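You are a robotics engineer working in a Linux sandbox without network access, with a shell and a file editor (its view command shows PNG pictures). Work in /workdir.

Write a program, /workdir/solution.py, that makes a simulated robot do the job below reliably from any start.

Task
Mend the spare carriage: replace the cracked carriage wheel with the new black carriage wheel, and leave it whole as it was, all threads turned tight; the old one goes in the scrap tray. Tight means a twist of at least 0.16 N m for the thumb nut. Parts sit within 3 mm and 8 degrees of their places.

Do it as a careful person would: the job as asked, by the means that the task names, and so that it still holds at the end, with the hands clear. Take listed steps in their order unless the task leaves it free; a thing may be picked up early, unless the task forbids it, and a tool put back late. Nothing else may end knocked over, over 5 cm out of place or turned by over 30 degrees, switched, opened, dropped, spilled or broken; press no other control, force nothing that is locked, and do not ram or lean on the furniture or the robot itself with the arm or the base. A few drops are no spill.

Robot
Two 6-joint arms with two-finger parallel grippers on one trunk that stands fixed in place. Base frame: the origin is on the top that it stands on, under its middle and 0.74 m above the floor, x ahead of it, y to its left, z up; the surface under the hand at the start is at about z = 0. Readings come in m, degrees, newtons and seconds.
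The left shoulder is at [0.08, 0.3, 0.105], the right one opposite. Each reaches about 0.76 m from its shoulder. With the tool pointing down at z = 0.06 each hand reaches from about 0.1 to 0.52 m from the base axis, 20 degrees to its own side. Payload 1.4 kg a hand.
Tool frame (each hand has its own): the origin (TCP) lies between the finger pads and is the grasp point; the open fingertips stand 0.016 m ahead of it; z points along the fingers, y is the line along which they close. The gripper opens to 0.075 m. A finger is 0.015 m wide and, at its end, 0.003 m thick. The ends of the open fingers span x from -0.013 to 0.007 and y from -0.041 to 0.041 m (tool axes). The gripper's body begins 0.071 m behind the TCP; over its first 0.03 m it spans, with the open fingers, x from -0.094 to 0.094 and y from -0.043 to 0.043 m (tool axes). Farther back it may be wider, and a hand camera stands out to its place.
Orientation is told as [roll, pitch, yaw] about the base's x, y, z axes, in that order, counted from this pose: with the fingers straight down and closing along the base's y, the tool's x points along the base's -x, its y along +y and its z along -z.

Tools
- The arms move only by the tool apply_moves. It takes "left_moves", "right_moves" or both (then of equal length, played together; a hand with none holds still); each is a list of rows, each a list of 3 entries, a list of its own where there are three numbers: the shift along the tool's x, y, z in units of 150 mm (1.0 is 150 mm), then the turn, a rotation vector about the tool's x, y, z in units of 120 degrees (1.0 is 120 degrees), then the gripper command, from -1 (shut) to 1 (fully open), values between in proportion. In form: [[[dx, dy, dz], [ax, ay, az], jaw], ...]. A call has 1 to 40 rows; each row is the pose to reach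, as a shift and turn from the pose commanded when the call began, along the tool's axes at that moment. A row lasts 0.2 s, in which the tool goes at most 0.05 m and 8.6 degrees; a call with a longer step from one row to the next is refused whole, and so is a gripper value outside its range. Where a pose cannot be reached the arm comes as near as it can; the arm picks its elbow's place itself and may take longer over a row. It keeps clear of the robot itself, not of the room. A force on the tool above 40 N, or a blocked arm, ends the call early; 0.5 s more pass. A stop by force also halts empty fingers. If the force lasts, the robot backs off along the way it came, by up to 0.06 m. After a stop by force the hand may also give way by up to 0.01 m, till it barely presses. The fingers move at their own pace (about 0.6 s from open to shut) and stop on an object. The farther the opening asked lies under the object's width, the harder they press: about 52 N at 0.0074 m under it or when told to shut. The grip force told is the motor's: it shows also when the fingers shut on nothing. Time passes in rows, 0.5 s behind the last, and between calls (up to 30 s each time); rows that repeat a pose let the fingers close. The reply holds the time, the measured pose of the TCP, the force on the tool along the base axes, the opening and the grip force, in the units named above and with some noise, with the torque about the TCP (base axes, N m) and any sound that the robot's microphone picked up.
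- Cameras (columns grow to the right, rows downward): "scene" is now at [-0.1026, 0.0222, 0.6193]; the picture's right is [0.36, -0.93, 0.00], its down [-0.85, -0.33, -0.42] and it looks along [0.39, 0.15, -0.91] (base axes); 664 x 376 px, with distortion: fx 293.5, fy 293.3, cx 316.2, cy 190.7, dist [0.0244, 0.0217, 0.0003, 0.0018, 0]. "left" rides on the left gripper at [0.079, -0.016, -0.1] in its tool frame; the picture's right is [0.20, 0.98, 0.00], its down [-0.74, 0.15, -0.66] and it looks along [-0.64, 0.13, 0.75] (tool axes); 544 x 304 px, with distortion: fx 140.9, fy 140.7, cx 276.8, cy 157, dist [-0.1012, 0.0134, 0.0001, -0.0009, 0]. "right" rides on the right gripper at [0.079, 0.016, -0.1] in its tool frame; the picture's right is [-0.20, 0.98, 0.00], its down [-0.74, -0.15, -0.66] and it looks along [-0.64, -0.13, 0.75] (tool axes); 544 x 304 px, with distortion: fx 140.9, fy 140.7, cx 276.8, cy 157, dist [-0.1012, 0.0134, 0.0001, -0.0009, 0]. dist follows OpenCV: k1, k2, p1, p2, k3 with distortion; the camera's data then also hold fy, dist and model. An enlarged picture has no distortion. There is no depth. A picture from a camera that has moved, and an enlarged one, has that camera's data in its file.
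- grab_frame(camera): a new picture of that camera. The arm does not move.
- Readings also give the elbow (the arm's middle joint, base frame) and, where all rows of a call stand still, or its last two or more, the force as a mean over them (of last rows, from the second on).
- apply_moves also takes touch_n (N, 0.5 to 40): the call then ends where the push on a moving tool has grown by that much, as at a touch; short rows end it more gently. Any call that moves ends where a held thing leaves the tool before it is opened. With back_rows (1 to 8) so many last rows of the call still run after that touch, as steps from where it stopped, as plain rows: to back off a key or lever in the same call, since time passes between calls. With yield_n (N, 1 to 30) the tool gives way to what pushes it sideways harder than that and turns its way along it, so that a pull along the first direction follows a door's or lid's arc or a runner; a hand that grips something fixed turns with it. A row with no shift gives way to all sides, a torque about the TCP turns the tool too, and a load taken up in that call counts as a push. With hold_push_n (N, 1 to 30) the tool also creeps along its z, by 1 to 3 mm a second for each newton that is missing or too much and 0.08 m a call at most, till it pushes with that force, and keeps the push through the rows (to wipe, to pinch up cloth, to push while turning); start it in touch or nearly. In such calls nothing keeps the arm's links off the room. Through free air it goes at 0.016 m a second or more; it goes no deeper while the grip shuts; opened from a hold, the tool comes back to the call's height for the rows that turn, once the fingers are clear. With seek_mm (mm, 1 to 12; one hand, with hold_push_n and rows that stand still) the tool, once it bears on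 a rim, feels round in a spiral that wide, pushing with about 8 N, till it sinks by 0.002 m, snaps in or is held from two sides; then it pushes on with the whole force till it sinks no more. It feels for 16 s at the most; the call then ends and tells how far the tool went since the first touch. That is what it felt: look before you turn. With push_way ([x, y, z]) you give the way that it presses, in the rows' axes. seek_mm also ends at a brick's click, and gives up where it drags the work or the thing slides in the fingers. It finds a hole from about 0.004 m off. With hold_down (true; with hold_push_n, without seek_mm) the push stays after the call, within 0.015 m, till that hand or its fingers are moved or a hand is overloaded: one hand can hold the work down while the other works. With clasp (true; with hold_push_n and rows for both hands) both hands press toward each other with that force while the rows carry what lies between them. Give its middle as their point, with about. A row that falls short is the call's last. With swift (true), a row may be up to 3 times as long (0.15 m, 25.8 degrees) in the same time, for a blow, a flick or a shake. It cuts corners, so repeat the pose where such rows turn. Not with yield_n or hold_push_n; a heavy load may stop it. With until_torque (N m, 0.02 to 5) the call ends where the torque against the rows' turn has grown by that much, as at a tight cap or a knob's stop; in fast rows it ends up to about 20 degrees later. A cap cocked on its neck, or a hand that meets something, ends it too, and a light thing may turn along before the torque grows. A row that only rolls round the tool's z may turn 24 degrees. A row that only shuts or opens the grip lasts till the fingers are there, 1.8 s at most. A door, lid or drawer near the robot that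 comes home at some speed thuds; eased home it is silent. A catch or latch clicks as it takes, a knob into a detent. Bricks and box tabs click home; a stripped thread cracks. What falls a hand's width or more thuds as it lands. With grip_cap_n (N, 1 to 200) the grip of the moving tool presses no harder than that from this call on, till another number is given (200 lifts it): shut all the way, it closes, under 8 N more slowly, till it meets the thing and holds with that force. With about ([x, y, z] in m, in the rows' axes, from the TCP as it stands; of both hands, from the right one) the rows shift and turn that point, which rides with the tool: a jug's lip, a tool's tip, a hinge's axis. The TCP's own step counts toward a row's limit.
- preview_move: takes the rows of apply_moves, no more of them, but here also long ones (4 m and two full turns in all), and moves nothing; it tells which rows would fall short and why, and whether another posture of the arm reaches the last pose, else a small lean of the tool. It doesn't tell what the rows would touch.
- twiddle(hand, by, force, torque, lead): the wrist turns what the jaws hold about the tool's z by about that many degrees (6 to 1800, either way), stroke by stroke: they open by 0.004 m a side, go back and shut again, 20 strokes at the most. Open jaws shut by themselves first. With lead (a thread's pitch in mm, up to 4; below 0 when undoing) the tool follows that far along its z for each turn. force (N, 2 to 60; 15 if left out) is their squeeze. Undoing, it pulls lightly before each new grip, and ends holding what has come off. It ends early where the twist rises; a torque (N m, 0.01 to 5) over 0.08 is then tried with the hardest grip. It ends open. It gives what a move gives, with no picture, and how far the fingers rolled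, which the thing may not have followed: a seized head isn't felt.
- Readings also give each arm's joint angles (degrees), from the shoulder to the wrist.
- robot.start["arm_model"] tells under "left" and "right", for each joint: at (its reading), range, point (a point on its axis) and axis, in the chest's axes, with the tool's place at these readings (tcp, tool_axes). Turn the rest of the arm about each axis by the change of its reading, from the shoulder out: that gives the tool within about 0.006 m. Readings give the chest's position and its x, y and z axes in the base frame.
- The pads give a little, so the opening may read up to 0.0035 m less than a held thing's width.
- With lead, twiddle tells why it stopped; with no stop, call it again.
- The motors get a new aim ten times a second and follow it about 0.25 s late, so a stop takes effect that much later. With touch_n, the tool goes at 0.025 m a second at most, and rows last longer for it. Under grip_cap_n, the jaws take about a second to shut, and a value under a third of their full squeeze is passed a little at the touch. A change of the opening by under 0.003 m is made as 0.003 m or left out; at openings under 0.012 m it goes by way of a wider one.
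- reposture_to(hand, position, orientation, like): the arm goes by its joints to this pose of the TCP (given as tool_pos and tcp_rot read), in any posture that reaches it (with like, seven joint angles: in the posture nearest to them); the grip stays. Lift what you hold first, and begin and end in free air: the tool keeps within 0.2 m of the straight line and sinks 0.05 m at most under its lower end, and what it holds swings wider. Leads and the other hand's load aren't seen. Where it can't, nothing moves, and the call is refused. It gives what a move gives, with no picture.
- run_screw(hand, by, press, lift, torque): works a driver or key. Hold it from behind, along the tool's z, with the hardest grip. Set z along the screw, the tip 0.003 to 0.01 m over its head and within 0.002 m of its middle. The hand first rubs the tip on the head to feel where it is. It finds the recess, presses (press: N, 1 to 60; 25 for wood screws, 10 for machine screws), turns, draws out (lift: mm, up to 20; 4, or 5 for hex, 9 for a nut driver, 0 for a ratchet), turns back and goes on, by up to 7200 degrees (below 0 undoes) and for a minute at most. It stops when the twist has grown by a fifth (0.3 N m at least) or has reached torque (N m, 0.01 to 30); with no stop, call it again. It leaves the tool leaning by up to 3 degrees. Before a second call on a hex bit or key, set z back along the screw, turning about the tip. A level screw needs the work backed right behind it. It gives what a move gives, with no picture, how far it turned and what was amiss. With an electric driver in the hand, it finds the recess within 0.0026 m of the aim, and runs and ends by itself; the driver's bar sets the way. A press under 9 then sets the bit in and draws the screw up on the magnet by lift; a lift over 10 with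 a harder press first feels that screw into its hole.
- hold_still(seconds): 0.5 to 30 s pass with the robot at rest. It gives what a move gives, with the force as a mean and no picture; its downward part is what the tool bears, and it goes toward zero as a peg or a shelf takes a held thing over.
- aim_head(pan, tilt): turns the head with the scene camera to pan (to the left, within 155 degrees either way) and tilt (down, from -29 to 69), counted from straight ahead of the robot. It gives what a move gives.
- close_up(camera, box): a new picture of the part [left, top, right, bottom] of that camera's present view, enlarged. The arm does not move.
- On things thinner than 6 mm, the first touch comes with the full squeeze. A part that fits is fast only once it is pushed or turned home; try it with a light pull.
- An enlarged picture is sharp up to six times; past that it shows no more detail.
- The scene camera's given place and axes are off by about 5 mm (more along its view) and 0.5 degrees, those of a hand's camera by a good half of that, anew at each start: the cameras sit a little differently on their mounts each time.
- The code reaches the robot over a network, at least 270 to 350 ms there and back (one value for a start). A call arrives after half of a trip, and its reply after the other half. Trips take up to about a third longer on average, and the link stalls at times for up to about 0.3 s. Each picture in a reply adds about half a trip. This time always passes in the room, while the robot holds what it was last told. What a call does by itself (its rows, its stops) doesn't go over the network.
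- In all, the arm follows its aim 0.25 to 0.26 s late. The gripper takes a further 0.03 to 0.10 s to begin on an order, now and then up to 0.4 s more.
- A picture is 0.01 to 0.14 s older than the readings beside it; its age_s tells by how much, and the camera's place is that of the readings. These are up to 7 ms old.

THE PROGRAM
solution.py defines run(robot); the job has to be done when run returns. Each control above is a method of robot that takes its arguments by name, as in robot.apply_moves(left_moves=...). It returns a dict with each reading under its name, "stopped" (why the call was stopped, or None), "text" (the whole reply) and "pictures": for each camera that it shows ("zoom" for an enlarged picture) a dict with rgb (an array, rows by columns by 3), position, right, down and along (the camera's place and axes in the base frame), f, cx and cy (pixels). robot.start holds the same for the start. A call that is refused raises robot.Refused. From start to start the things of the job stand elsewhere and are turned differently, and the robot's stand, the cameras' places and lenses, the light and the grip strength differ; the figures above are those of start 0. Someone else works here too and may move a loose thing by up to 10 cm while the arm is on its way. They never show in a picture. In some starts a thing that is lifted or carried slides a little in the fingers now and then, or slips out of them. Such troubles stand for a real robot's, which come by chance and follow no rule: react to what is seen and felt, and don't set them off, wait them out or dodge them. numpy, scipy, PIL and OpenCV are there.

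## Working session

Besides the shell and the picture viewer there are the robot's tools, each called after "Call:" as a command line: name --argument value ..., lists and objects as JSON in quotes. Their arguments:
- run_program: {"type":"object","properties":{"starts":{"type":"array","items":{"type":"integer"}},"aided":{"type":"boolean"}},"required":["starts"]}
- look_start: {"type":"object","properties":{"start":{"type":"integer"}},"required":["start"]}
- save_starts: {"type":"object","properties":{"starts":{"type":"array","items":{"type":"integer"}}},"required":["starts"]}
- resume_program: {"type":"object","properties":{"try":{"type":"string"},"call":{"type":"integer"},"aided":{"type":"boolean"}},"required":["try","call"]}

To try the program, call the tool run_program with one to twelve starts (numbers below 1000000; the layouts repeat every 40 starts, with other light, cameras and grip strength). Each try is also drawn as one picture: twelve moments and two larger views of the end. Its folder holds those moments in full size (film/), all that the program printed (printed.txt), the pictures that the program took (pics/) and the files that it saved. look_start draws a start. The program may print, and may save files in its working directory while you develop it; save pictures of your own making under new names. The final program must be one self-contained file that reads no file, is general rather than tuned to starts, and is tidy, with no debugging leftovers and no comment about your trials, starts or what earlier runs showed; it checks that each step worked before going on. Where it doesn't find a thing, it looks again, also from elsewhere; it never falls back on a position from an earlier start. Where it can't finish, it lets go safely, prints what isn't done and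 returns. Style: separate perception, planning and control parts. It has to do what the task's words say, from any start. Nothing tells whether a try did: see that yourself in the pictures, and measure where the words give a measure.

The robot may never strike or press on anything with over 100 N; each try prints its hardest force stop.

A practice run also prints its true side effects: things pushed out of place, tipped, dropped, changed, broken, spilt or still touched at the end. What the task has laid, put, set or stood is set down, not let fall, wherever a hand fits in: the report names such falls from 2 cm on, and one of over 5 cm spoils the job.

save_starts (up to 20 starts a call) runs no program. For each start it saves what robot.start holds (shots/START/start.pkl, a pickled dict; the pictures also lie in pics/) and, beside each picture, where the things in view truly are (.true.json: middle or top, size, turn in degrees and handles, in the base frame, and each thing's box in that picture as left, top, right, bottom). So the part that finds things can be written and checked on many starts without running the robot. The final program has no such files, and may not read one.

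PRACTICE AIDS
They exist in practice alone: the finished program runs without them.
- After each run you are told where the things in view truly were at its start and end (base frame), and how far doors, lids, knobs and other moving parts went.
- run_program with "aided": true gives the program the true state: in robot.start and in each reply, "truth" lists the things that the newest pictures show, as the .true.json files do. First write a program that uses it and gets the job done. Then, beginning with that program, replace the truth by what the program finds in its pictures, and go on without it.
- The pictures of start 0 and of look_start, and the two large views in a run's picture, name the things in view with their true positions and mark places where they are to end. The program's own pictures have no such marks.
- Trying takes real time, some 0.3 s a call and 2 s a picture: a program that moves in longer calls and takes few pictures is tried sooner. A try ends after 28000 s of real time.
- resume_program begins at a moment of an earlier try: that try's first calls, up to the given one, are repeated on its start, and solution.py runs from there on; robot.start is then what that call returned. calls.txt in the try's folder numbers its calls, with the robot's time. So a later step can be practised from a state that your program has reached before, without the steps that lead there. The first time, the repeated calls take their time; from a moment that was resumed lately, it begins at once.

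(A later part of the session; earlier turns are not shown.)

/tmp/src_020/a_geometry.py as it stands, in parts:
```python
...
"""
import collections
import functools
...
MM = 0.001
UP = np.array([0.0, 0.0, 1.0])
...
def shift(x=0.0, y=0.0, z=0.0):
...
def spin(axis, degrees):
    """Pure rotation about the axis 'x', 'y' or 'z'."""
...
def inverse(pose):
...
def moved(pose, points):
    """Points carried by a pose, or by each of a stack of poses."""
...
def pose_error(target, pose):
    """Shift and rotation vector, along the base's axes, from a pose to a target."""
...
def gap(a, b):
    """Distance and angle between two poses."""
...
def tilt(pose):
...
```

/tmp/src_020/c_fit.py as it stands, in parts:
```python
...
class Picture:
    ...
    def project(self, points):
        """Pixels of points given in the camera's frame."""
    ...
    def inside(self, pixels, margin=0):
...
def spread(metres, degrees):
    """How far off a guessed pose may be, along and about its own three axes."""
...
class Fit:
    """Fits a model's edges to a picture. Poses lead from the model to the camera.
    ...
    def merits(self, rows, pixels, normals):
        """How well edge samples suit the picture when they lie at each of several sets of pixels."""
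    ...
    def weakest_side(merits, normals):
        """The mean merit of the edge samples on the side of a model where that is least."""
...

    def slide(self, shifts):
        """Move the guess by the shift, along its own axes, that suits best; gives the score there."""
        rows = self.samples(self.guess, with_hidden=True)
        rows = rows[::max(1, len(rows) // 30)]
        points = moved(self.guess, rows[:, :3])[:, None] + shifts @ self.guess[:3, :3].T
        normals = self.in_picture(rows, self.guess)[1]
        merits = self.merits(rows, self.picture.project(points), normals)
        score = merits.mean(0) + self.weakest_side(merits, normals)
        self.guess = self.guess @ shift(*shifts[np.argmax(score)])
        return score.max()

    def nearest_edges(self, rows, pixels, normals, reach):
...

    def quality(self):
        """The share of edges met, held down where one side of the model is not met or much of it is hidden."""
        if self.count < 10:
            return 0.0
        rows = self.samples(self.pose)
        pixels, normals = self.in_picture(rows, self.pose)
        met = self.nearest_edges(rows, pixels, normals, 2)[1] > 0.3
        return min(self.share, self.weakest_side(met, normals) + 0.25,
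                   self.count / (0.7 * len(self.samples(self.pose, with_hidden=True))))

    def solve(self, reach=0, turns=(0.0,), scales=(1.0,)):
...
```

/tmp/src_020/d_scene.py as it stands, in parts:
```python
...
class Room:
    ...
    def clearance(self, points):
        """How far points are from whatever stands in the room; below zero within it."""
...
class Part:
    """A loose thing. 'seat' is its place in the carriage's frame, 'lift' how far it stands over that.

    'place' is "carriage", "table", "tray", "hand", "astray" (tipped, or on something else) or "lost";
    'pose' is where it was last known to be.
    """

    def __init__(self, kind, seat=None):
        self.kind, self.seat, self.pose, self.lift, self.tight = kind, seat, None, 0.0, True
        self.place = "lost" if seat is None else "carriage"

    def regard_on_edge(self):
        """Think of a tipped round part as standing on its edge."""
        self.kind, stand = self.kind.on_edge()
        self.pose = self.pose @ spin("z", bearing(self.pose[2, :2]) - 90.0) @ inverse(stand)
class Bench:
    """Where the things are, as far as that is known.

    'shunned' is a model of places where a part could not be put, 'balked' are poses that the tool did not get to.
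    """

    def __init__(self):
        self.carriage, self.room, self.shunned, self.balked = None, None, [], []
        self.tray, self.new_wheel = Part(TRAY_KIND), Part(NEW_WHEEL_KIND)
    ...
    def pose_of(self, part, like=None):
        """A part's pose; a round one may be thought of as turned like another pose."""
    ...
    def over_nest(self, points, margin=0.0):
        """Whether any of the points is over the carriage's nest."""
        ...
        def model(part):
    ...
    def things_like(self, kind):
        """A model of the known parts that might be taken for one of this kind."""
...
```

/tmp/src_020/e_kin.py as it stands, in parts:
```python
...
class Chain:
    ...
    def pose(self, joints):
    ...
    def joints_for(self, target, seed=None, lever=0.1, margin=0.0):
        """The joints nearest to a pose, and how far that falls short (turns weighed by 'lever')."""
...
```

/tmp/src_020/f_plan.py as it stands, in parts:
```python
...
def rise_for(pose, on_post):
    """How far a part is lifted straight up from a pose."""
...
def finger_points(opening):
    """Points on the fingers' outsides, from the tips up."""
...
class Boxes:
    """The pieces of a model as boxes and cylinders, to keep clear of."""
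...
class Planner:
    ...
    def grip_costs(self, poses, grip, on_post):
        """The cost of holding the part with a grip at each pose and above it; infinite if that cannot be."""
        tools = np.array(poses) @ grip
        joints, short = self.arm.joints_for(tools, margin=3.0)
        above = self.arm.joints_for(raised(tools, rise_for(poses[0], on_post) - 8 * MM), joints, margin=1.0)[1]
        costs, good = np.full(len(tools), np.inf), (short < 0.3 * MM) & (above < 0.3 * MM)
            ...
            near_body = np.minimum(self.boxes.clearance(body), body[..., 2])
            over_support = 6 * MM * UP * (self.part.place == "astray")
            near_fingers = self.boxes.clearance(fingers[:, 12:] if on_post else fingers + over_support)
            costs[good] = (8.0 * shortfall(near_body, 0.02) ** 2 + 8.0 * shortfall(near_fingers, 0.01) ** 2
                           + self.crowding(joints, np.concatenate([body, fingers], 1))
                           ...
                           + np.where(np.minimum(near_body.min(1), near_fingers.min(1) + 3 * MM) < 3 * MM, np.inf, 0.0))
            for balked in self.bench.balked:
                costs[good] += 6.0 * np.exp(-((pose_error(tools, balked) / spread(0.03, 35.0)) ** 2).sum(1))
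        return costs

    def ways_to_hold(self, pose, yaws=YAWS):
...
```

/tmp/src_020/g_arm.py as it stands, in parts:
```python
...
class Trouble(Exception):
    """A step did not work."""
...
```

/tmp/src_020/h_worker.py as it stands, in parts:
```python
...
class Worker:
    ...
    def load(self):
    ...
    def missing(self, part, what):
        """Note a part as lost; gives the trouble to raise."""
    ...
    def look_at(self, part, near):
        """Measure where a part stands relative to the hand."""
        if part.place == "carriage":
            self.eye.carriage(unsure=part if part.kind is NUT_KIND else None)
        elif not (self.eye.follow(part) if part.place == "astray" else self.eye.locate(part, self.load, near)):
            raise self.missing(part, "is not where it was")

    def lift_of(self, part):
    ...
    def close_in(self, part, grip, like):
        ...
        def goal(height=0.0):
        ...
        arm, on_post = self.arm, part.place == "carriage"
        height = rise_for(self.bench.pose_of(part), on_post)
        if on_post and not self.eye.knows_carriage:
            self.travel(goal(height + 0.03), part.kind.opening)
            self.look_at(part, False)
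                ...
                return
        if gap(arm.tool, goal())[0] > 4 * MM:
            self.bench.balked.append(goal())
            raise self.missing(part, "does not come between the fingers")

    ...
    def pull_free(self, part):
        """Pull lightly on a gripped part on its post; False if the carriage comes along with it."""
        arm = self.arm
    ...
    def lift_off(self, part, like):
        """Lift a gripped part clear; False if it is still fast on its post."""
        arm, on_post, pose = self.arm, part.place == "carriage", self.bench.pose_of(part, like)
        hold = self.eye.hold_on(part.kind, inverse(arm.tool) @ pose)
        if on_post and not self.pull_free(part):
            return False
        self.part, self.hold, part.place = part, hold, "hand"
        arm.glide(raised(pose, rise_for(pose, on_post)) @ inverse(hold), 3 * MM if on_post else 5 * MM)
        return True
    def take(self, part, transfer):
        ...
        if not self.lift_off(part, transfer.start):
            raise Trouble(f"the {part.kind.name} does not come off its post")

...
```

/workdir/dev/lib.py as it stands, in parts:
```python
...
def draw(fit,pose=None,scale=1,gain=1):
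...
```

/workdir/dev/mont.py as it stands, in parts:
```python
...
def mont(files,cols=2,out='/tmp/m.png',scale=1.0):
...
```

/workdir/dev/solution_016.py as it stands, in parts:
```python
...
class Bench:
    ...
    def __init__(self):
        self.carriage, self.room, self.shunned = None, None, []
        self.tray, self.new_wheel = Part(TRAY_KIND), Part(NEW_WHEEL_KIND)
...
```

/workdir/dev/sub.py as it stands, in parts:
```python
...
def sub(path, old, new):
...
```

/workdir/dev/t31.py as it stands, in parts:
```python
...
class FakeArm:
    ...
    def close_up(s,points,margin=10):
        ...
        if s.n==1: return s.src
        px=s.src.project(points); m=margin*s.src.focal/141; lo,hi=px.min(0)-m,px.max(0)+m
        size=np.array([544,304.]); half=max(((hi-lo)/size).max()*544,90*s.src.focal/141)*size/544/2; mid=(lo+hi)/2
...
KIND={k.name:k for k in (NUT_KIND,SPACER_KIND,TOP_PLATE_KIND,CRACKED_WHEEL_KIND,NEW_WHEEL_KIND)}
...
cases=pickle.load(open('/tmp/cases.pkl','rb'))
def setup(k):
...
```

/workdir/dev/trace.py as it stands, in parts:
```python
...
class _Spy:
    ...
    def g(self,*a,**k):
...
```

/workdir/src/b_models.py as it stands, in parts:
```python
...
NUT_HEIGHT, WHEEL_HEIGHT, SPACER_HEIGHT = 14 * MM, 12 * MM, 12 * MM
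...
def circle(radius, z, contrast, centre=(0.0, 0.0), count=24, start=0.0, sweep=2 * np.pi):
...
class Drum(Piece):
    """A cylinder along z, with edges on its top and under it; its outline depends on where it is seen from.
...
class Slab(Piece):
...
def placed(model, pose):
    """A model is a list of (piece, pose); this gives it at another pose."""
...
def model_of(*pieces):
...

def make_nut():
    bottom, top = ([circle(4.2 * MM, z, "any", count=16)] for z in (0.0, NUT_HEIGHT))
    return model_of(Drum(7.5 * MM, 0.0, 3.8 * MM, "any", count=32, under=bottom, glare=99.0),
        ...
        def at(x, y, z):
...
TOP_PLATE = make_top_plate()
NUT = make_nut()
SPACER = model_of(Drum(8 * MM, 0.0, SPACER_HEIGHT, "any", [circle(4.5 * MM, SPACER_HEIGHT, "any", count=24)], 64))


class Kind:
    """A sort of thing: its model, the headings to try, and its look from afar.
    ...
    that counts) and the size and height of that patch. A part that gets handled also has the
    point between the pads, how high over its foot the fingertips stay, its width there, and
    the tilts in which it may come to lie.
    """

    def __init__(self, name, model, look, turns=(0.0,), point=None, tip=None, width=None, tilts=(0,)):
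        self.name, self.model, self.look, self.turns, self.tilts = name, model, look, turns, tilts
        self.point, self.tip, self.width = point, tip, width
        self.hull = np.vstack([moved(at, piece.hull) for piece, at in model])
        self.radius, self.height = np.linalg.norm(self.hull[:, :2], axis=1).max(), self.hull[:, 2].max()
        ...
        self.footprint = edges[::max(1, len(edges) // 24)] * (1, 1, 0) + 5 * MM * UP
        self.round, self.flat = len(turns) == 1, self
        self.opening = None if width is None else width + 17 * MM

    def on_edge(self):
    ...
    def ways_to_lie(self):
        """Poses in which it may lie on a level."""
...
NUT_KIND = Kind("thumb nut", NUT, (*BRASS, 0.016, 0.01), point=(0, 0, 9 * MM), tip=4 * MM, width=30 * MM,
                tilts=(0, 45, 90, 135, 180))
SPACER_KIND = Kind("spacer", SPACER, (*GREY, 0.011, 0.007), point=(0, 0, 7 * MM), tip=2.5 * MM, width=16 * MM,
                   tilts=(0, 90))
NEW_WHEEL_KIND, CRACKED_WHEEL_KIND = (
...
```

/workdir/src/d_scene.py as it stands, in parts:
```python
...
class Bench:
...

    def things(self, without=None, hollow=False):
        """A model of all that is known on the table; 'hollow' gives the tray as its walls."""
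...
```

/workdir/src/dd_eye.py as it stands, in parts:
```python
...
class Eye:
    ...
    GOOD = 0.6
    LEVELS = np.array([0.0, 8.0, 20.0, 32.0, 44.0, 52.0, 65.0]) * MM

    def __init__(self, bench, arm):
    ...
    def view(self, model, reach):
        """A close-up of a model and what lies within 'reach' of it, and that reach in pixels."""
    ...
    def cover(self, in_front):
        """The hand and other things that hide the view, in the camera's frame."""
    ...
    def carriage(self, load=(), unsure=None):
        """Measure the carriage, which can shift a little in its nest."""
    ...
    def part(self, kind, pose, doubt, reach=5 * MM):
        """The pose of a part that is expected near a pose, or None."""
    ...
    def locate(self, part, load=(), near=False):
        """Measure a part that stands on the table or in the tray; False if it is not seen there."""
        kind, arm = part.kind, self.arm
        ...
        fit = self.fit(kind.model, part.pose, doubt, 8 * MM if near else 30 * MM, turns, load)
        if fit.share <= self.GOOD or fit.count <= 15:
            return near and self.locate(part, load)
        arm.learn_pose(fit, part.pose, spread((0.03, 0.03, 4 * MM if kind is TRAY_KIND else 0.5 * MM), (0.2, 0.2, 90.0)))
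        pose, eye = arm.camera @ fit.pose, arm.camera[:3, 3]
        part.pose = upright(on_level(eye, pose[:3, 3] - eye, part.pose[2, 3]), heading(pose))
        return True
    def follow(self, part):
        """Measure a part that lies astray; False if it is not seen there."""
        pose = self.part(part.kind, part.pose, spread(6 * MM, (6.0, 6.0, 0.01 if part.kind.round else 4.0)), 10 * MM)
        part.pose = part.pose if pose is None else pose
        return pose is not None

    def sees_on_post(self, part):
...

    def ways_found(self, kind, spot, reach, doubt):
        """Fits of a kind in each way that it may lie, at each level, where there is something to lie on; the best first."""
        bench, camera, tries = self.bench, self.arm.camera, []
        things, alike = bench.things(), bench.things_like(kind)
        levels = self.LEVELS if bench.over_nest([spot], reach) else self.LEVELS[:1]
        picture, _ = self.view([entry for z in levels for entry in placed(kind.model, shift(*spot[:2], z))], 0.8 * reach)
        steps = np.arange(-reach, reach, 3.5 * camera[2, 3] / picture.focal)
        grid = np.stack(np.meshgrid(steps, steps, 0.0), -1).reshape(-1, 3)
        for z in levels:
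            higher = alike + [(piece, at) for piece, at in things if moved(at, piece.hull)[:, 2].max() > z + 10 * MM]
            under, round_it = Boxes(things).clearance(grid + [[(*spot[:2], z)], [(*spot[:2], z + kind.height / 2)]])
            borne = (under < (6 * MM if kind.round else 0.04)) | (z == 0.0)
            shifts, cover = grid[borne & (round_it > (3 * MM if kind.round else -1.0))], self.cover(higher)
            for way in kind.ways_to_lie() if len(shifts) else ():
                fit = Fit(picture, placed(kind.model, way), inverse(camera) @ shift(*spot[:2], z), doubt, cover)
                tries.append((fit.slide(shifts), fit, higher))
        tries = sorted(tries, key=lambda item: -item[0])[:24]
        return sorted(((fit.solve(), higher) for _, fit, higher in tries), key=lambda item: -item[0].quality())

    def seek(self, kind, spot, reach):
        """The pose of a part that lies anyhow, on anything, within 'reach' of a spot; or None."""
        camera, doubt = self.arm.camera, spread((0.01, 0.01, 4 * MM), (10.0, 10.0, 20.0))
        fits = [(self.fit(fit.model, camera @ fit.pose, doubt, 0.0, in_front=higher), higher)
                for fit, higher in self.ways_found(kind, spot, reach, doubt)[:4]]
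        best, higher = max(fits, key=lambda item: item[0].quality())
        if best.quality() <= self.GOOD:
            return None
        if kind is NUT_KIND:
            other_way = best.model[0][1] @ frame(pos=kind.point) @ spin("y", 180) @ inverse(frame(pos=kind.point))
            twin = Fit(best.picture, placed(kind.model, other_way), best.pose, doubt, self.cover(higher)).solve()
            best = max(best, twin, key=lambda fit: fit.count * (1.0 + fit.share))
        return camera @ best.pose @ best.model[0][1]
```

View /tmp/m.png

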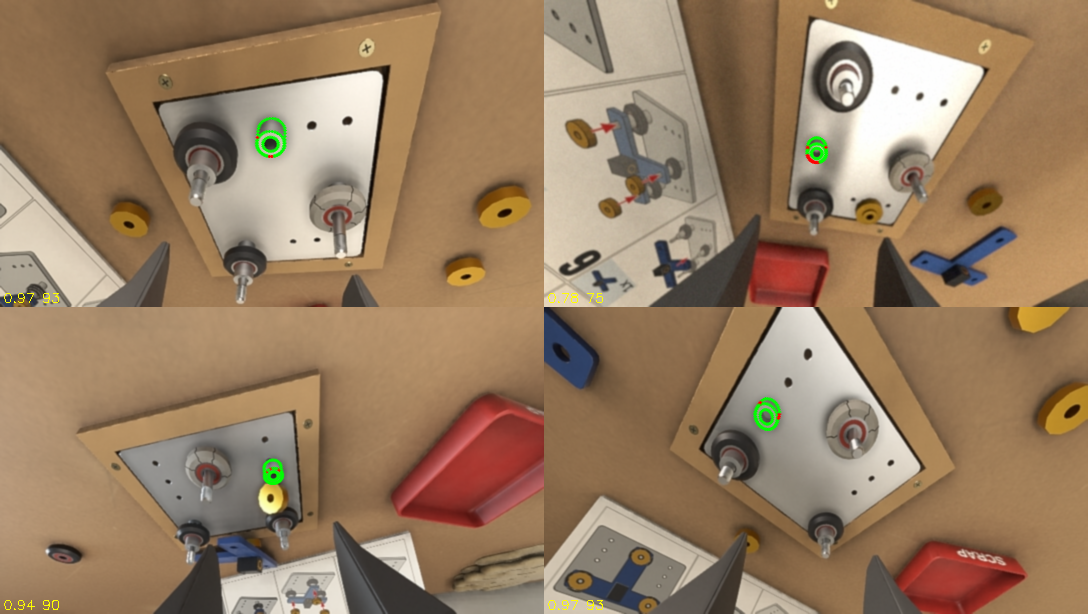

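```bash
cd /workdir/dev; export OMP_NUM_THREADS=1 OPENBLAS_NUM_THREADS=1; python3 - <<'EOF'
from sub import sub
s=open('/workdir/src/dd_eye.py').read()
a=s.index('    def ways_found(')
s=s[:a]+'''    def ways_found(self, kind, spot, reach, doubt):
        """Fits of a kind in each way that it may lie, at each level, where there is something to lie on; the best first."""
        bench, camera, tries = self.bench, self.arm.camera, collections.defaultdict(list)
        levels, solids = kind.levels if bench.over_nest([spot], reach) else kind.levels[:1], Boxes(bench.things())
        picture, _ = self.view([entry for z in levels for entry in placed(kind.model, shift(*spot[:2], z))], 0.8 * reach)
        steps = np.arange(-reach, reach, 3.0 * camera[2, 3] / picture.focal)
        grid = np.stack(np.meshgrid(steps, steps, 0.0), -1).reshape(-1, 3)
        for z in levels:
            borne = solids.clearance(grid + (*spot[:2], z)) < (6 * MM if kind.round else 0.04)
            shifts, in_front = grid[borne | (z == 0.0)], bench.things_like(kind) + bench.things_over(z + 10 * MM)
            for way in kind.ways_to_lie() if len(shifts) else ():
                fit = Fit(picture, placed(kind.loose, way), inverse(camera) @ shift(*spot[:2], z), doubt, self.cover(in_front))
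                tries[round(tilt(way))] += [(*found, in_front) for found in fit.slide(shifts)]
        best = [item for items in tries.values() for item in sorted(items, key=lambda item: -item[0])[:36 // len(tries)]]
        return sorted(((fit.solve(), in_front) for _, fit, in_front in best), key=lambda item: -item[0].quality())

    def seek(self, kind, spot, reach):
        """The pose of a part that lies anyhow, on anything, within 'reach' of a spot; or None."""
        camera, doubt = self.arm.camera, spread((0.01, 0.01, 4 * MM), (10.0, 10.0, 20.0))
        best = max((self.fit(fit.model, camera @ fit.pose, doubt, 0.0, in_front=in_front)
                    for fit, in_front in self.ways_found(kind, spot, reach, doubt)[:4]), key=Fit.quality)
        if best.quality() <= self.GOOD:
            return None
        if kind is NUT_KIND:
            best = max(best, turned_over(best), key=Fit.support)
        return camera @ best.pose @ best.model[0][1]


def turned_over(fit):
    """From the fit of a nut, that of one that lies the other way up."""
    twin = fit.at(fit.pose)
    twin.model = placed(NUT_KIND.loose, fit.model[0][1] @ shift(z=2 * NUT_KIND.point[2]) @ spin("y", 180))
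    return twin.solve()
'''
open('/workdir/src/dd_eye.py','w').write(s)
sub('src/dd_eye.py',"    LEVELS = np.array([0.0, 8.0, 20.0, 32.0, 44.0, 52.0, 65.0]) * MM\n","")
sub('src/c_fit.py','''    def slide(self, shifts):
        """Move the guess by the shift, along its own axes, that suits best; gives the score there."""''','''    def at(self, guess):
        """The same fit, from another guess."""
        other = copy.copy(self)
        other.guess = guess
        return other

    def slide(self, shifts, keep=3):
        """Scores and fits from the best of the guesses that shifts along its own axes give."""''')
sub('src/c_fit.py','''        score = merits.mean(0) + self.weakest_side(merits, normals)
        self.guess = self.guess @ shift(*shifts[np.argmax(score)])
        return score.max()
''','''        score, found = merits.mean(0) + self.weakest_side(merits, normals), []
        for _ in range(keep):
            best = shifts[np.argmax(score)]
            found.append((score.max(), self.at(self.guess @ shift(*best))))
            score[np.abs(shifts - best).max(1) < 8 * MM] = -9.0
        return found
''')
sub('src/c_fit.py','''    def quality(self):''','''    def support(self):
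        """How much of the picture speaks for the fit."""
        return self.count * (1.0 + self.share)

    def quality(self):''')
sub('src/d_scene.py','''    def things(self, without=None, hollow=False):''','''    def things_over(self, z, without=None):
        """A model of what reaches over a height."""
        return [(piece, at) for piece, at in self.things(without) if moved(at, piece.hull)[:, 2].max() > z]

    def things(self, without=None, hollow=False):''')
sub('src/b_models.py','''    point between the pads, how high over its foot the fingertips stay, its width there, and
    the tilts in which it may come to lie.
    """

    def __init__(self, name, model, look, turns=(0.0,), point=None, tip=None, width=None, tilts=(0,)):
        self.name, self.model, self.look, self.turns, self.tilts = name, model, look, turns, tilts
        self.point, self.tip, self.width = point, tip, width
''','''    point between the pads, how high over its foot the fingertips stay, its width there, the
    tilts in which it may come to lie, and the model of how it looks when it lies loose.
    """

    def __init__(self, name, model, look, turns=(0.0,), point=None, tip=None, width=None, tilts=(0,), loose=None):
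        self.name, self.model, self.look, self.turns, self.tilts = name, model, look, turns, tilts
        self.point, self.tip, self.width, self.loose = point, tip, width, loose or model
''')
sub('src/b_models.py','''        self.round, self.flat = len(turns) == 1, self
''','''        self.round, self.flat = len(turns) == 1, self
        self.levels = np.array((0, 8, 52, 62) if self.round else (0, 8, 20, 33, 50, 63)) * MM
''')
sub('src/b_models.py','''def make_nut():
    bottom, top = ([circle(4.2 * MM, z, "any", count=16)] for z in (0.0, NUT_HEIGHT))''','''def make_nut(bore):
    bottom, top = ([circle(4.2 * MM, z, bore, count=16)] for z in (0.0, NUT_HEIGHT))''')
sub('src/b_models.py','NUT = make_nut()','NUT, LOOSE_NUT = make_nut("any"), make_nut("dark")')
sub('src/b_models.py','''count=24)], 64))
''','''count=24)], 64))
LOOSE_SPACER = model_of(Drum(8 * MM, 0.0, SPACER_HEIGHT, "any", [circle(4.5 * MM, SPACER_HEIGHT, "dark", count=24),
                                                                 circle(8 * MM, SPACER_HEIGHT, "any", count=32)], 32))
''')
sub('src/b_models.py','tilts=(0, 45, 90, 135, 180))','tilts=(0, 45, 90, 135, 180), loose=LOOSE_NUT)')
sub('src/b_models.py','tilts=(0, 90))','tilts=(0, 90), loose=LOOSE_SPACER)')
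EOF
head -25 ../src/a_geometry.py; sed -i 's/^import collections$/import collections\nimport copy/' ../src/a_geometry.py; python3 t31.py spacer all | cut -c1-80 | grep -v "none  q0.[0-5]";  python3 t31.py nut bad | cut -c1-110;  python3 t31.py l bad | cut -c1-110
```

```text
"""Mend the spare carriage: swap its cracked wheel for the new one.

The arms are soft and their readings are millimetres and degrees off, so every
approach is measured with the hand camera against a model of the parts.

Sections: geometry, models of the things, perception, planning, control, the job.
Lengths are in metres, angles in degrees, poses are 4 x 4 matrices.
"""
import collections
import functools
import itertools

import cv2
import numpy as np
from scipy import linalg, ndimage, spatial
from scipy.spatial.transform import Rotation


# ======================================================================
# Geometry
# ======================================================================

MM = 0.001
UP = np.array([0.0, 0.0, 1.0])
FINGERS_DOWN = np.diag([-1.0, 1.0, -1.0])
 30 start28  802 miss  q0.60  T [([414, 197, 14], 0)] 1.3s
 31 start28  832 FALSE q0.65 [406. 291.  16.] t92 T [([414, 197, 14], 0)] 1.3s
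 32 start28  840 FALSE q0.70 [411. 288.   7.] t84 T [([414, 197, 14], 0)] 1.3s
 75 start3 1403 ok    q0.88 [344. -16.  14.] t1 T [([342, -19, 14], 180)] 1.1s
 76 start3 1433 miss  q0.59  T [([342, -19, 14], 180)] 1.2s
 77 start3 1441 FALSE q0.71 [316. -74.  57.] t15 T [([342, -19, 14], 180)] 1.2s
 78 start3 1454 none  q0.60  T [] 1.1s
 79 start3 1484 miss  q0.57  T [([342, -19, 14], 180)] 1.1s
 80 start3 1492 ok    q0.66 [344. -17.  14.] t3 T [([342, -19, 14], 180)] 1.3s
104 start32  673 ok    q0.93 [325. 263.  16.] t1 T [([328, 265, 16], 0)] 1.0s
105 start32  703 ok    q0.82 [325. 264.  14.] t0 T [([328, 265, 16], 0)] 1.0s
106 start32  711 ok    q0.71 [324. 263.  16.] t1 T [([328, 265, 16], 0)] 1.3s
111 start32  891 miss  q0.53  T [([347, 192, 14], 0)] 1.3s
113 start32  933 ok    q0.62 [345. 190.  13.] t2 T [([347, 192, 14], 0)] 1.2s
114 start32  941 ok    q0.83 [344. 191.  12.] t2 T [([347, 192, 14], 0)] 1.2s
Counter({'none': 14, 'ok': 7, 'miss': 4, 'FALSE': 3})
  2 start25  135 miss  q0.35  T [([297, 302, 61], 4), ([377, 236, 68], 4)] 2.2s
  3 start25  146 WRONG q0.71 [234. 204.  11.] t11 T [([234, 189, 7], 180)] 1.2s
 18 start28  530 WRONG q0.68 [402. 293.  12.] t134 T [([404, 285, 15], 180)] 2.5s
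 26 start28  724 WRONG q0.66 [405. 293.   4.] t18 T [([404, 285, 15], 180)] 2.1s
 40 start3  117 WRONG q0.61 [345. -28.   7.] t16 T [([343, -33, 15], 180)] 2.9s
 42 start3  140 WRONG q0.74 [345. -33.  14.] t13 T [([343, -33, 15], 180)] 2.8s
 43 start3  167 WRONG q0.62 [346. -27.   6.] t16 T [([343, -34, 15], 180)] 2.7s
 44 start3  182 WRONG q0.62 [350. -33.   7.] t13 T [([343, -34, 15], 180)] 3.1s
 45 start3  195 WRONG q0.65 [349. -29.   6.] t10 T [([343, -34, 15], 180)] 2.9s
 47 start3  280 miss  q0.35  T [([428, -122, 17], 180)] 2.5s
 48 start3  295 miss  q0.31  T [([428, -122, 17], 180)] 2.5s
 49 start3  303 miss  q0.44  T [([428, -122, 17], 180)] 3.1s
 51 start3  339 miss  q0.40  T [([428, -122, 17], 180)] 2.5s
 52 start3  354 miss  q0.30  T [([428, -122, 17], 180)] 2.9s
 53 start3  362 miss  q0.38  T [([428, -122, 17], 180)] 3.4s
 54 start3  610 WRONG q0.79 [349.  11.  10.] t33 T [([343, 4, 17], 14)] 3.0s
 55 start3  650 miss  q0.41  T [([428, -123, 17], 180), ([450, -69, 13], 152)] 3.0s
 56 start3  666 miss  q0.58  T [([428, -123, 17], 180), ([450, -69, 13], 152)] 3.2s
 58 start3  695 miss  q0.48  T [([428, -123, 17], 180), ([450, -69, 13], 152)] 3.8s
 60 start3  714 miss  q0.49  T [([428, -123, 17], 180), ([450, -69, 13], 152)] 3.0s
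 61 start3  730 miss  q0.51  T [([428, -123, 17], 180), ([450, -69, 13], 152)] 3.9s
 66 start3 1053 miss  q0.53  T [([367, -25, 22], 60)] 3.1s
 74 start3 1182 WRONG q0.66 [ 433. -119.   15.] t4 T [([428, -123, 17], 180), ([451, -69, 13], 154)] 2.4s
 86 start32  128 miss  q0.59  T [([477, 146, 7], 0)] 3.0s
102 start32  560 WRONG q0.65 [358. 129.   7.] t9 T [([358, 134, 17], 180)] 3.0s
Counter({'ok': 47, 'miss': 14, 'WRONG': 11, 'none': 2})
 73 start3 1173 miss  q0.52  T [([467, -106, 27], 19)] 2.6s
 83 start3 1794 miss  q0.46  T [([341, -53, 14], 0)] 13.8s
 84 start3 1824 miss  q0.45  T [([345, -19, 14], 180), ([341, -53, 14], 0)] 24.8s
Counter({'ok': 16, 'miss': 3})
```

```bash
cd /workdir/dev; export OMP_NUM_THREADS=1 OPENBLAS_NUM_THREADS=1; python3 - <<'EOF'
from sub import sub
sub('dev/t31.py',"""        px=s.src.project(points); m=""","""        for q in s.zooms:
            if q.inside(q.project(points),-4).all() and q.focal>s.src.focal: return q
        px=s.src.project(points); m=""")
sub('dev/t31.py',"s.n=0\n","s.n=0\n        z=sorted(glob.glob(os.path.dirname(k['pic'])+'/*_zoom.png'),key=lambda p:int(p.split('/')[-1].split('_')[0])); i=z.index(k['pic']); s.zooms=[load(p) for p in z[i+1:i+5]]\n")
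sub('src/dd_eye.py','''        """Fits of a kind in each way that it may lie, at each level, where there is something to lie on; the best first."""''','''        """For each tilt in which a kind may lie, its best fits wherever there is something to lie on."""''')
sub('src/dd_eye.py','''        best = [item for items in tries.values() for item in sorted(items, key=lambda item: -item[0])[:36 // len(tries)]]
        return sorted(((fit.solve(), in_front) for _, fit, in_front in best), key=lambda item: -item[0].quality())
''','''        for found in tries.values():
            found = sorted(found, key=lambda item: -item[0])[:36 // len(tries)]
            found = sorted(((fit.solve(), in_front) for _, fit, in_front in found), key=lambda item: -item[0].quality())
            yield from found[:max(1, 4 // len(tries))]
''')
sub('src/dd_eye.py','''        best = max((self.fit(fit.model, camera @ fit.pose, doubt, 0.0, in_front=in_front)
                    for fit, in_front in self.ways_found(kind, spot, reach, doubt)[:4]), key=Fit.quality)
        if best.quality() <= self.GOOD:
            return None
        if kind is NUT_KIND:
            best = max(best, turned_over(best), key=Fit.support)
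''','''        fits = [self.fit(fit.model, camera @ fit.pose, doubt, 0.0, in_front=in_front)
                for fit, in_front in self.ways_found(kind, spot, reach, doubt)]
        if max(map(Fit.quality, fits)) <= self.GOOD:
            return None
        if kind is NUT_KIND:
            fits += [turned_over(fit) for fit in fits]
        best = max((fit for fit in fits if fit.quality() > self.GOOD - 0.1), key=Fit.support)
''')
EOF
sed -i '1a import os' t31.py; python3 t31.py spacer all | cut -c1-80 | grep -v "none  q0.[0-5]\| ok ";  python3 t31.py nut bad | cut -c1-110
```

```text
 30 start28  802 miss  q0.47  T [([414, 197, 14], 0)] 1.0s
 31 start28  832 miss  q0.48  T [([414, 197, 14], 0)] 1.0s
 32 start28  840 miss  q0.55  T [([414, 197, 14], 0)] 1.2s
 75 start3 1403 miss  q0.53  T [([342, -19, 14], 180)] 1.0s
 77 start3 1441 miss  q0.53  T [([342, -19, 14], 180)] 1.3s
 79 start3 1484 miss  q0.57  T [([342, -19, 14], 180)] 1.1s
 80 start3 1492 miss  q0.53  T [([342, -19, 14], 180)] 1.3s
111 start32  891 miss  q0.53  T [([347, 192, 14], 0)] 1.3s
Counter({'none': 14, 'miss': 8, 'ok': 6})
  2 start25  135 miss  q0.33  T [([297, 302, 61], 4), ([377, 236, 68], 4)] 2.5s
  3 start25  146 WRONG q0.74 [234. 204.  11.] t11 T [([234, 189, 7], 180)] 1.4s
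 19 start28  541 miss  q0.52  T [([404, 285, 15], 180)] 2.6s
 20 start28  552 miss  q0.58  T [([404, 285, 15], 180)] 2.7s
 21 start28  563 miss  q0.56  T [([404, 285, 15], 180)] 2.5s
 40 start3  117 miss  q0.54  T [([343, -33, 15], 180)] 2.9s
 42 start3  140 WRONG q0.61 [349. -27.   2.] t15 T [([343, -33, 15], 180)] 2.8s
 43 start3  167 miss  q0.48  T [([343, -34, 15], 180)] 2.8s
 44 start3  182 miss  q0.52  T [([343, -34, 15], 180)] 3.1s
 45 start3  195 WRONG q0.60 [349. -29.   7.] t9 T [([343, -34, 15], 180)] 3.0s
 46 start3  231 miss  q0.59  T [([200, -100, 14], 90)] 2.1s
 47 start3  280 miss  q0.35  T [([428, -122, 17], 180)] 2.7s
 48 start3  295 miss  q0.37  T [([428, -122, 17], 180)] 2.9s
 49 start3  303 miss  q0.44  T [([428, -122, 17], 180)] 3.4s
 51 start3  339 miss  q0.37  T [([428, -122, 17], 180)] 2.7s
 52 start3  354 miss  q0.35  T [([428, -122, 17], 180)] 2.9s
 53 start3  362 miss  q0.28  T [([428, -122, 17], 180)] 2.9s
 54 start3  610 WRONG q0.69 [349.  11.  11.] t34 T [([343, 4, 17], 14)] 2.7s
 55 start3  650 miss  q0.49  T [([428, -123, 17], 180), ([450, -69, 13], 152)] 2.7s
 58 start3  695 miss  q0.47  T [([428, -123, 17], 180), ([450, -69, 13], 152)] 3.7s
 60 start3  714 miss  q0.53  T [([428, -123, 17], 180), ([450, -69, 13], 152)] 2.8s
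 61 start3  730 miss  q0.45  T [([428, -123, 17], 180), ([450, -69, 13], 152)] 3.3s
 74 start3 1182 miss  q0.53  T [([428, -123, 17], 180), ([451, -69, 13], 154)] 2.1s
Counter({'ok': 49, 'miss': 19, 'WRONG': 4, 'none': 2})
```

```bash
cd /workdir/dev; export OMP_NUM_THREADS=1 OPENBLAS_NUM_THREADS=1; cat > t35.py <<'EOF'
from t31 import *
ims=[]
for i in map(int,sys.argv[1:]):
    k=cases[i]; b,arm,eye=setup(k); kind=KIND[k['kind']]; doubt=spread((0.01, 0.01, 4 * MM), (10.0, 10.0, 20.0)); t,tl=k['truth'][-1]
    L=[(f,h) for f,h in eye.ways_found(kind,k['spot'],k['reach'],doubt)]
    def cost(it):
        Q=arm.camera@it[0].pose@it[0].model[0][1]; return np.linalg.norm((moved(Q,[0,0,kind.height/2])-t)[:2])*1e3+abs(tilt(Q)-(tl if kind is NUT_KIND else tl%180))
    f,h=min(L,key=cost); g=eye.fit(f.model,arm.camera@f.pose,doubt,0.0,in_front=h); print(i,'cost %.0f'%cost((f,h)),'q1 %.2f q2 %.2f'%(f.quality(),g.quality()),'px/mm %.1f %.1f'%(f.picture.focal/f.pose[2,3]/1e3,g.picture.focal/f.pose[2,3]/1e3))
    c=g.picture.project(moved(g.pose@g.model[0][1],kind.height/2*UP)); x,y=np.clip(c-(110,100),0,(324,104)).astype(int); im=draw(g)[y:y+200,x:x+220].copy(); cv2.putText(im,str(i),(3,14),0,.5,(0,255,255),1); ims.append(im)
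mont(ims,6,scale=1.2)
EOF
python3 t35.py 75 111 30 3 19 20 21 42 44 45 46 74
```

```text
75 cost 5 q1 0.91 q2 0.53 px/mm 1.7 3.8
111 cost 4 q1 0.96 q2 0.53 px/mm 1.7 3.9
30 cost 9 q1 0.83 q2 0.40 px/mm 1.6 3.7
3 cost 19 q1 0.34 q2 0.30 px/mm 3.3 3.9
19 cost 19 q1 0.55 q2 0.34 px/mm 1.5 3.7
20 cost 14 q1 0.74 q2 0.48 px/mm 1.5 3.7
21 cost 12 q1 0.72 q2 0.56 px/mm 1.6 3.8
42 cost 22 q1 0.47 q2 0.30 px/mm 1.0 3.6
44 cost 10 q1 0.74 q2 0.17 px/mm 1.0 3.7
45 cost 20 q1 0.55 q2 0.35 px/mm 1.5 3.7
46 cost 13 q1 0.76 q2 0.59 px/mm 2.2 4.0
74 cost 61 q1 0.60 q2 0.34 px/mm 1.5 4.0
```

View /tmp/m.png

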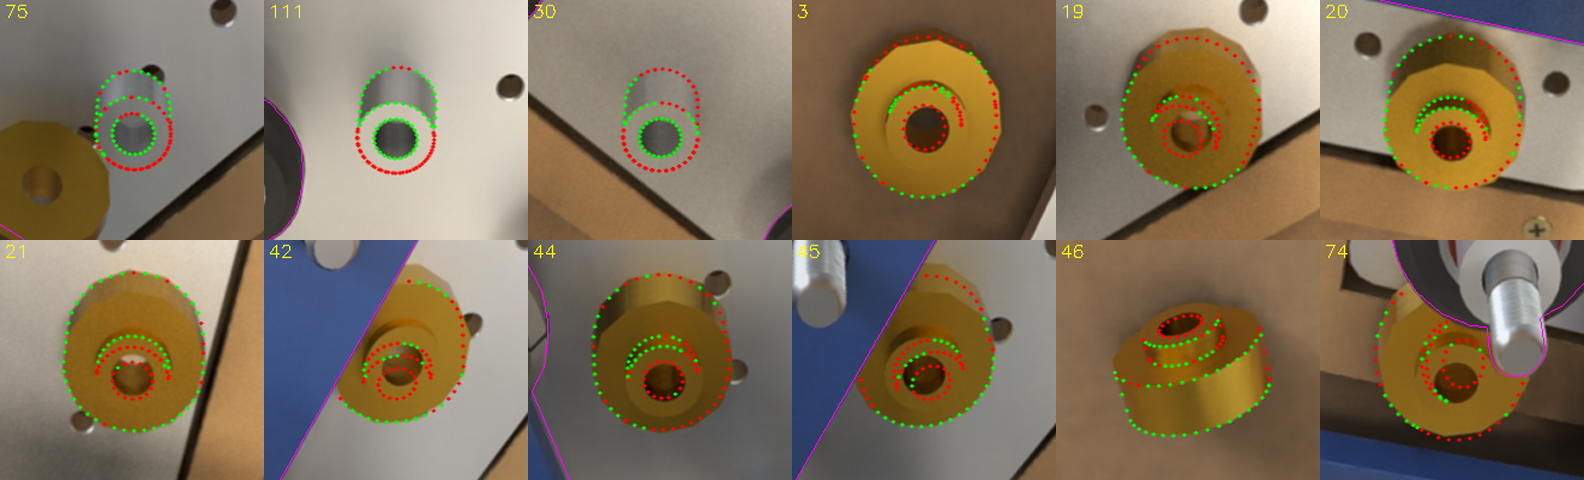

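```bash
cd /workdir/dev; export OMP_NUM_THREADS=1 OPENBLAS_NUM_THREADS=1; python3 - <<'EOF'
from sub import sub
sub('src/b_models.py','''    bottom, top = ([circle(4.2 * MM, z, bore, count=16)] for z in (0.0, NUT_HEIGHT))''','''    bottom, top = ([circle(4.2 * MM, z, bore, count=16, sweep=way * 2 * np.pi)] for z, way in ((0.0, -1), (NUT_HEIGHT, 1)))''')
sub('src/b_models.py','''LOOSE_SPACER = model_of(Drum(8 * MM, 0.0, SPACER_HEIGHT, "any", [circle(4.5 * MM, SPACER_HEIGHT, "dark", count=24),
                                                                 circle(8 * MM, SPACER_HEIGHT, "any", count=32)], 32))
''','''LOOSE_SPACER = model_of(Drum(8 * MM, 0.0, SPACER_HEIGHT, "any", [circle(4.5 * MM, SPACER_HEIGHT, "dark")], 48, glare=99.0))
''')
EOF
python3 t31.py spacer all | cut -c1-80 | grep -v "none  q0.[0-5]";  python3 t31.py nut bad | cut -c1-110
```

```text
 30 start28  802 ok    q0.65 [411. 204.  14.] t1 T [([414, 197, 14], 0)] 1.6s
 31 start28  832 ok    q0.68 [412. 207.   6.] t2 T [([414, 197, 14], 0)] 1.5s
 32 start28  840 miss  q0.58  T [([414, 197, 14], 0)] 1.5s
 75 start3 1403 ok    q0.73 [344. -16.  14.] t1 T [([342, -19, 14], 180)] 1.3s
 76 start3 1433 miss  q0.42  T [([342, -19, 14], 180)] 1.4s
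 77 start3 1441 ok    q0.88 [344. -16.  13.] t1 T [([342, -19, 14], 180)] 1.5s
 79 start3 1484 miss  q0.59  T [([342, -19, 14], 180)] 1.4s
 80 start3 1492 ok    q0.82 [344. -15.  14.] t1 T [([342, -19, 14], 180)] 1.5s
104 start32  673 ok    q0.92 [325. 263.  14.] t0 T [([328, 265, 16], 0)] 1.2s
105 start32  703 ok    q0.97 [326. 264.  14.] t0 T [([328, 265, 16], 0)] 1.3s
106 start32  711 ok    q0.78 [324. 262.  13.] t0 T [([328, 265, 16], 0)] 1.5s
111 start32  891 ok    q0.88 [344. 191.  13.] t0 T [([347, 192, 14], 0)] 1.3s
113 start32  933 ok    q0.69 [345. 191.  13.] t1 T [([347, 192, 14], 0)] 1.4s
114 start32  941 ok    q0.79 [344. 191.  13.] t1 T [([347, 192, 14], 0)] 1.3s
Counter({'none': 14, 'ok': 11, 'miss': 3})
  2 start25  135 miss  q0.33  T [([297, 302, 61], 4), ([377, 236, 68], 4)] 2.6s
 40 start3  117 miss  q0.54  T [([343, -33, 15], 180)] 3.1s
 43 start3  167 miss  q0.48  T [([343, -34, 15], 180)] 2.7s
 47 start3  280 miss  q0.35  T [([428, -122, 17], 180)] 2.4s
 48 start3  295 miss  q0.37  T [([428, -122, 17], 180)] 2.5s
 49 start3  303 miss  q0.46  T [([428, -122, 17], 180)] 2.9s
 51 start3  339 miss  q0.38  T [([428, -122, 17], 180)] 2.3s
 52 start3  354 miss  q0.35  T [([428, -122, 17], 180)] 2.6s
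 53 start3  362 miss  q0.27  T [([428, -122, 17], 180)] 2.9s
 54 start3  610 WRONG q0.69 [349.  11.  11.] t34 T [([343, 4, 17], 14)] 3.2s
 58 start3  695 miss  q0.52  T [([428, -123, 17], 180), ([450, -69, 13], 152)] 3.6s
 61 start3  730 miss  q0.53  T [([428, -123, 17], 180), ([450, -69, 13], 152)] 3.9s
Counter({'ok': 60, 'miss': 11, 'none': 2, 'WRONG': 1})
```

```bash
cd /workdir/dev; export OMP_NUM_THREADS=1 OPENBLAS_NUM_THREADS=1; python3 - <<'EOF'
from sub import sub
E='src/dd_eye.py'
sub(E,'''        if fit.share <= self.GOOD or fit.count <= 15:
            return near and self.locate(part, load)
''','''        if fit.share <= self.GOOD or fit.count <= 15:
            return near and self.locate(part, load)
        if kind is NUT_KIND and turned_over(fit).support() > 1.2 * fit.support():
            return False
''')
sub(E,'''        """Measure a part that stands on the table or in the tray; False if it is not seen there."""''','''        """Measure a part that stands on the table or in the tray; False if it is not seen standing there."""''')
sub(E,'''        pose = self.part(part.kind, part.pose, spread(6 * MM, (6.0, 6.0, 0.01 if part.kind.round else 4.0)), 10 * MM)
        part.pose = part.pose if pose is None else pose
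        return pose is not None
''','''        kind, middle = part.kind, moved(part.pose, part.kind.height / 2 * UP)
        if self.bench.over_nest([middle]):
            self.carriage(placed(kind.model, part.pose))
        fit = self.fit(kind.loose, part.pose, spread(5 * MM, (6.0, 6.0, 0.01 if kind.round else 4.0)), 10 * MM,
                       in_front=self.bench.things_over(middle[2] + 4 * MM, without=part))
        seen = fit.share > self.GOOD - 0.05 and fit.count > 15
        part.pose = self.arm.camera @ fit.pose if seen else part.pose
        return seen
''')
W='src/h_worker.py'
sub(W,'''        """Measure where a part stands relative to the hand."""
        if part.place == "carriage":
            self.eye.carriage(unsure=part if part.kind is NUT_KIND else None)
        elif not (self.eye.follow(part) if part.place == "astray" else self.eye.locate(part, self.load, near)):
            raise self.missing(part, "is not where it was")
''','''        """Measure where a part stands relative to the hand; from near, one that lies astray may be hidden."""
        if part.place == "carriage":
            self.eye.carriage(unsure=part if part.kind is NUT_KIND else None)
        elif not (self.eye.follow(part) or near if part.place == "astray" else self.eye.locate(part, self.load, near)):
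            raise self.missing(part, "is not where it was")
''')
sub(W,'''        height = rise_for(self.bench.pose_of(part), on_post)
        if on_post and not''','''        height = rise_for(self.bench.pose_of(part), on_post)
        part.tried.append(goal())
        if on_post and not''')
sub(W,'''        if gap(arm.tool, goal())[0] > 4 * MM:
            self.bench.balked.append(goal())
            raise''','''        if gap(arm.tool, goal())[0] > (4 * MM if on_post else 6 * MM):
            raise''')
sub(W,'''"""Pull lightly on a gripped part on its post; False''','''"""Pull lightly on a gripped part on the carriage; False''')
sub(W,'''        """Lift a gripped part clear; False if it is still fast on its post."""''','''        """Lift a gripped part clear; False if it is still fast on the carriage."""''')
sub(W,'''        if on_post and not self.pull_free(part):
            return False
        self.part, self.hold, part.place = part, hold, "hand"
''','''        if self.bench.over_nest([pose[:3, 3]]) and not self.pull_free(part):
            return False
        self.part, self.hold, part.place, part.tried = part, hold, "hand", []
''')
sub(W,'''            raise Trouble(f"the {part.kind.name} does not come off its post")''','''            raise self.missing(part, "does not come free of the carriage")''')
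S='src/d_scene.py'
sub(S,"""    'pose' is where it was last known to be.
""","""    'pose' is where it was last known to be; 'tried' are the poses of the tool that have not got hold of it.
""")
sub(S,'''        self.place = "lost" if seat is None else "carriage"
''','''        self.place, self.tried = "lost" if seat is None else "carriage", []
''')
sub(S,'''    """Where the things are, as far as that is known.

    'shunned' is a model of places where a part could not be put, 'balked' are poses that the tool did not get to.
    """
''','''    """Where the things are, as far as that is known. 'shunned' is a model of places where a part could not be put."""
''')
sub(S,"self.carriage, self.room, self.shunned, self.balked = None, None, [], []","self.carriage, self.room, self.shunned = None, None, []")
P='src/f_plan.py'
sub(P,'''            over_support = 6 * MM * UP * (self.part.place == "astray")
            near_fingers = self.boxes.clearance(fingers[:, 12:] if on_post else fingers + over_support)
''','''            near_fingers = self.boxes.clearance(fingers[:, 12:] if on_post else self.way_out(tools, grip) if astray else fingers)
''')
sub(P,'''            for balked in self.bench.balked:
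                costs[good] += 6.0 * np.exp(-((pose_error(tools, balked) / spread(0.03, 35.0)) ** 2).sum(1))
        return costs
''','''            if astray and self.bench.over_nest([poses[0][:3, 3]], 0.02):
                costs[good] += 50.0 * (1.0 + tools[:, 2, 2])
            for tried in self.part.tried:
                costs[good] += 6.0 * np.exp(-((pose_error(tools, tried) / spread(0.03, 35.0)) ** 2).sum(1))
        return costs

    def way_out(self, tools, grip):
        """Points that the fingers, open and shut, and a part that lies astray pass when they go straight up."""
        kind = self.part.kind
        fingers = np.vstack([finger_points(opening) for opening in (kind.opening, kind.width)])
        points = moved(tools, np.vstack([fingers, moved(inverse(grip), 0.7 * kind.hull[::4] + 0.3 * np.array(kind.point))]))
        points[..., 2] = np.maximum(points[..., 2], moved(self.part.pose, kind.point)[2] + 2 * MM)
        return np.concatenate([points + height * UP for height in np.arange(0.0, 45.0, 9.0) * MM], 1)
''')
sub(P,'''        tools = np.array(poses) @ grip
        joints, short = self.arm.joints_for(tools, margin=3.0)
''','''        tools, astray = np.array(poses) @ grip, self.part.place == "astray" and poses[0] is self.part.pose
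        joints, short = self.arm.joints_for(tools, margin=3.0)
''')
EOF
grep -n "def turned_like" -A10 ../src/a_geometry.py; cat t30.py t6.py
```

```text
122:def turned_like(pose, like):
123-    """A pose turned about its own z so that its x comes nearest to that of another."""
124-    return pose @ spin("z", bearing(pose[:3, :3].T @ like[:3, 0]))
125-
126-
127-def unit(vectors):
128-    vectors = np.asarray(vectors, float)
129-    return vectors / np.maximum(np.linalg.norm(vectors, axis=-1, keepdims=True), 1e-12)
130-
"""offline Monte Carlo: plans for parts that lie on or beside the carriage"""
from t6 import *
rng=np.random.default_rng(1)
for s in map(int,sys.argv[1:]):
    job=truth_bench(s); b=job.bench
    for n in b.nuts: n.place='lost'
    for name,part,plate in (('nut',b.nuts[0],True),('nut',b.nuts[0],False),('spacer',b.spacer,False),('wheel',b.new_wheel,False)):
        b.top_plate.place='carriage' if plate else 'lost'
        if name!='nut': b.spacer.place='lost'
        if name=='wheel': b.cracked_wheel.place='lost'
        part.place='lost'; kind=part.kind
        solid=Boxes(placed(b.carriage_model()[1:],b.carriage))
        for tl in (0,90)+((180,) if name=='nut' else ()):
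            res=collections.Counter(); bad=[]
            while sum(res.values())<14:
                xy=rng.uniform(-1,1,2)*(.07,.08); pose=b.carriage@upright((*xy,.0084),rng.uniform(0,360))@kind.tipped(tl+rng.normal())
                c=solid.clearance(moved(pose,kind.hull)).min()
                if c<0 or c>.012 and not (plate and abs(xy[1])<.03): continue
                part.kind,part.place,part.pose=kind,'astray',pose
                try:
                    w,t,pl=job.next_move(part,'table'); res['edge' if part.kind is not kind else 'ok']+=1
                except Trouble: res['none']+=1; bad.append((xy*1e3).round().astype(int).tolist())
                part.kind,part.place=kind,'lost'
            print(s,name,'plate' if plate else '',tl,dict(res),bad,flush=True)
"""offline planner test on saved starts"""
from lib import *
class R: pass
def truth_bench(s):
    st=pickle.load(open(f'../shots/{s}/start.pkl','rb'))
    T=[t for c in ('scene','left','right') for t in json.load(open(f'../shots/{s}/pics/000_{c}.true.json'))['things']]
    r=R(); r.start=st; job=Job(r); b=job.bench
    top=[t for t in T if t['name']=='top plate'][0]
    b.set_carriage(upright([*top['centre'][:2],0],top['yaw']+90)@shift(.002),0)
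    w=[t for t in T if t['name'][0]=='b' and t['centre'][2]<.01]; tr=[t for t in T if t['name']=='scrap tray' and 'centre' in t]
    if w: b.new_wheel.place,b.new_wheel.pose='table',upright([*w[0]['centre'][:2],0])
    if tr: b.tray.place,b.tray.pose='table',upright([*tr[0]['centre'][:2],0],tr[0]['yaw']+(90 if tr[0]['size'][0]<tr[0]['size'][1] else 0))
    pic=Picture(st['pictures']['scene'])
    job.overviews=[Overview(pic,pic.pose,[e for w in job.workers for e in w.arm.chain.body(w.arm.joints)])]; job.map_room()
    job.workers.sort(key=lambda worker: np.linalg.norm(b.carriage[:2, 3] - worker.arm.chain.foot))
    return job
def lean_of(g): return round(float(np.degrees(np.arctan2(g[0,2],-g[2,2]))))
if __name__=='__main__':
  for s in map(int,sys.argv[1:]):
    job=truth_bench(s); b=job.bench; t0=time.time(); out=[]
    for step,part in job.steps():
        place={'remove':'table','scrap':'tray','install':'carriage'}[step.__name__]
        txt=''
        if part.kind is NUT_KIND and place=='table':
            k=job.workers[0].planner(part).strokes(); txt='S-- ' if k is None else f'S{k.lean}/{k.high-k.low:.0f} '
        if part.place=='lost' or (place=='tray' and b.tray.place=='lost'): out.append('??'); part.place=place if place!='tray' else 'lost'; continue
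        ts=[job.plan_transfer(part,place,w,job.workers[0]) for w in (job.workers if part.kind in (NEW_WHEEL_KIND,CRACKED_WHEEL_KIND) else job.workers[:1])]
        out.append(txt+'|'.join('--' if t is None else f'{lean_of(t.grip)}:{t.cost:.1f}' for t in ts))
        ts=[t for t in ts if t]
        part.place=place
        if ts: part.pose=ts[0].end
        elif place!='carriage': part.place='lost'
    print(s,job.workers[0].arm.side,f'{time.time()-t0:.0f}s',', '.join(out),flush=True)
```

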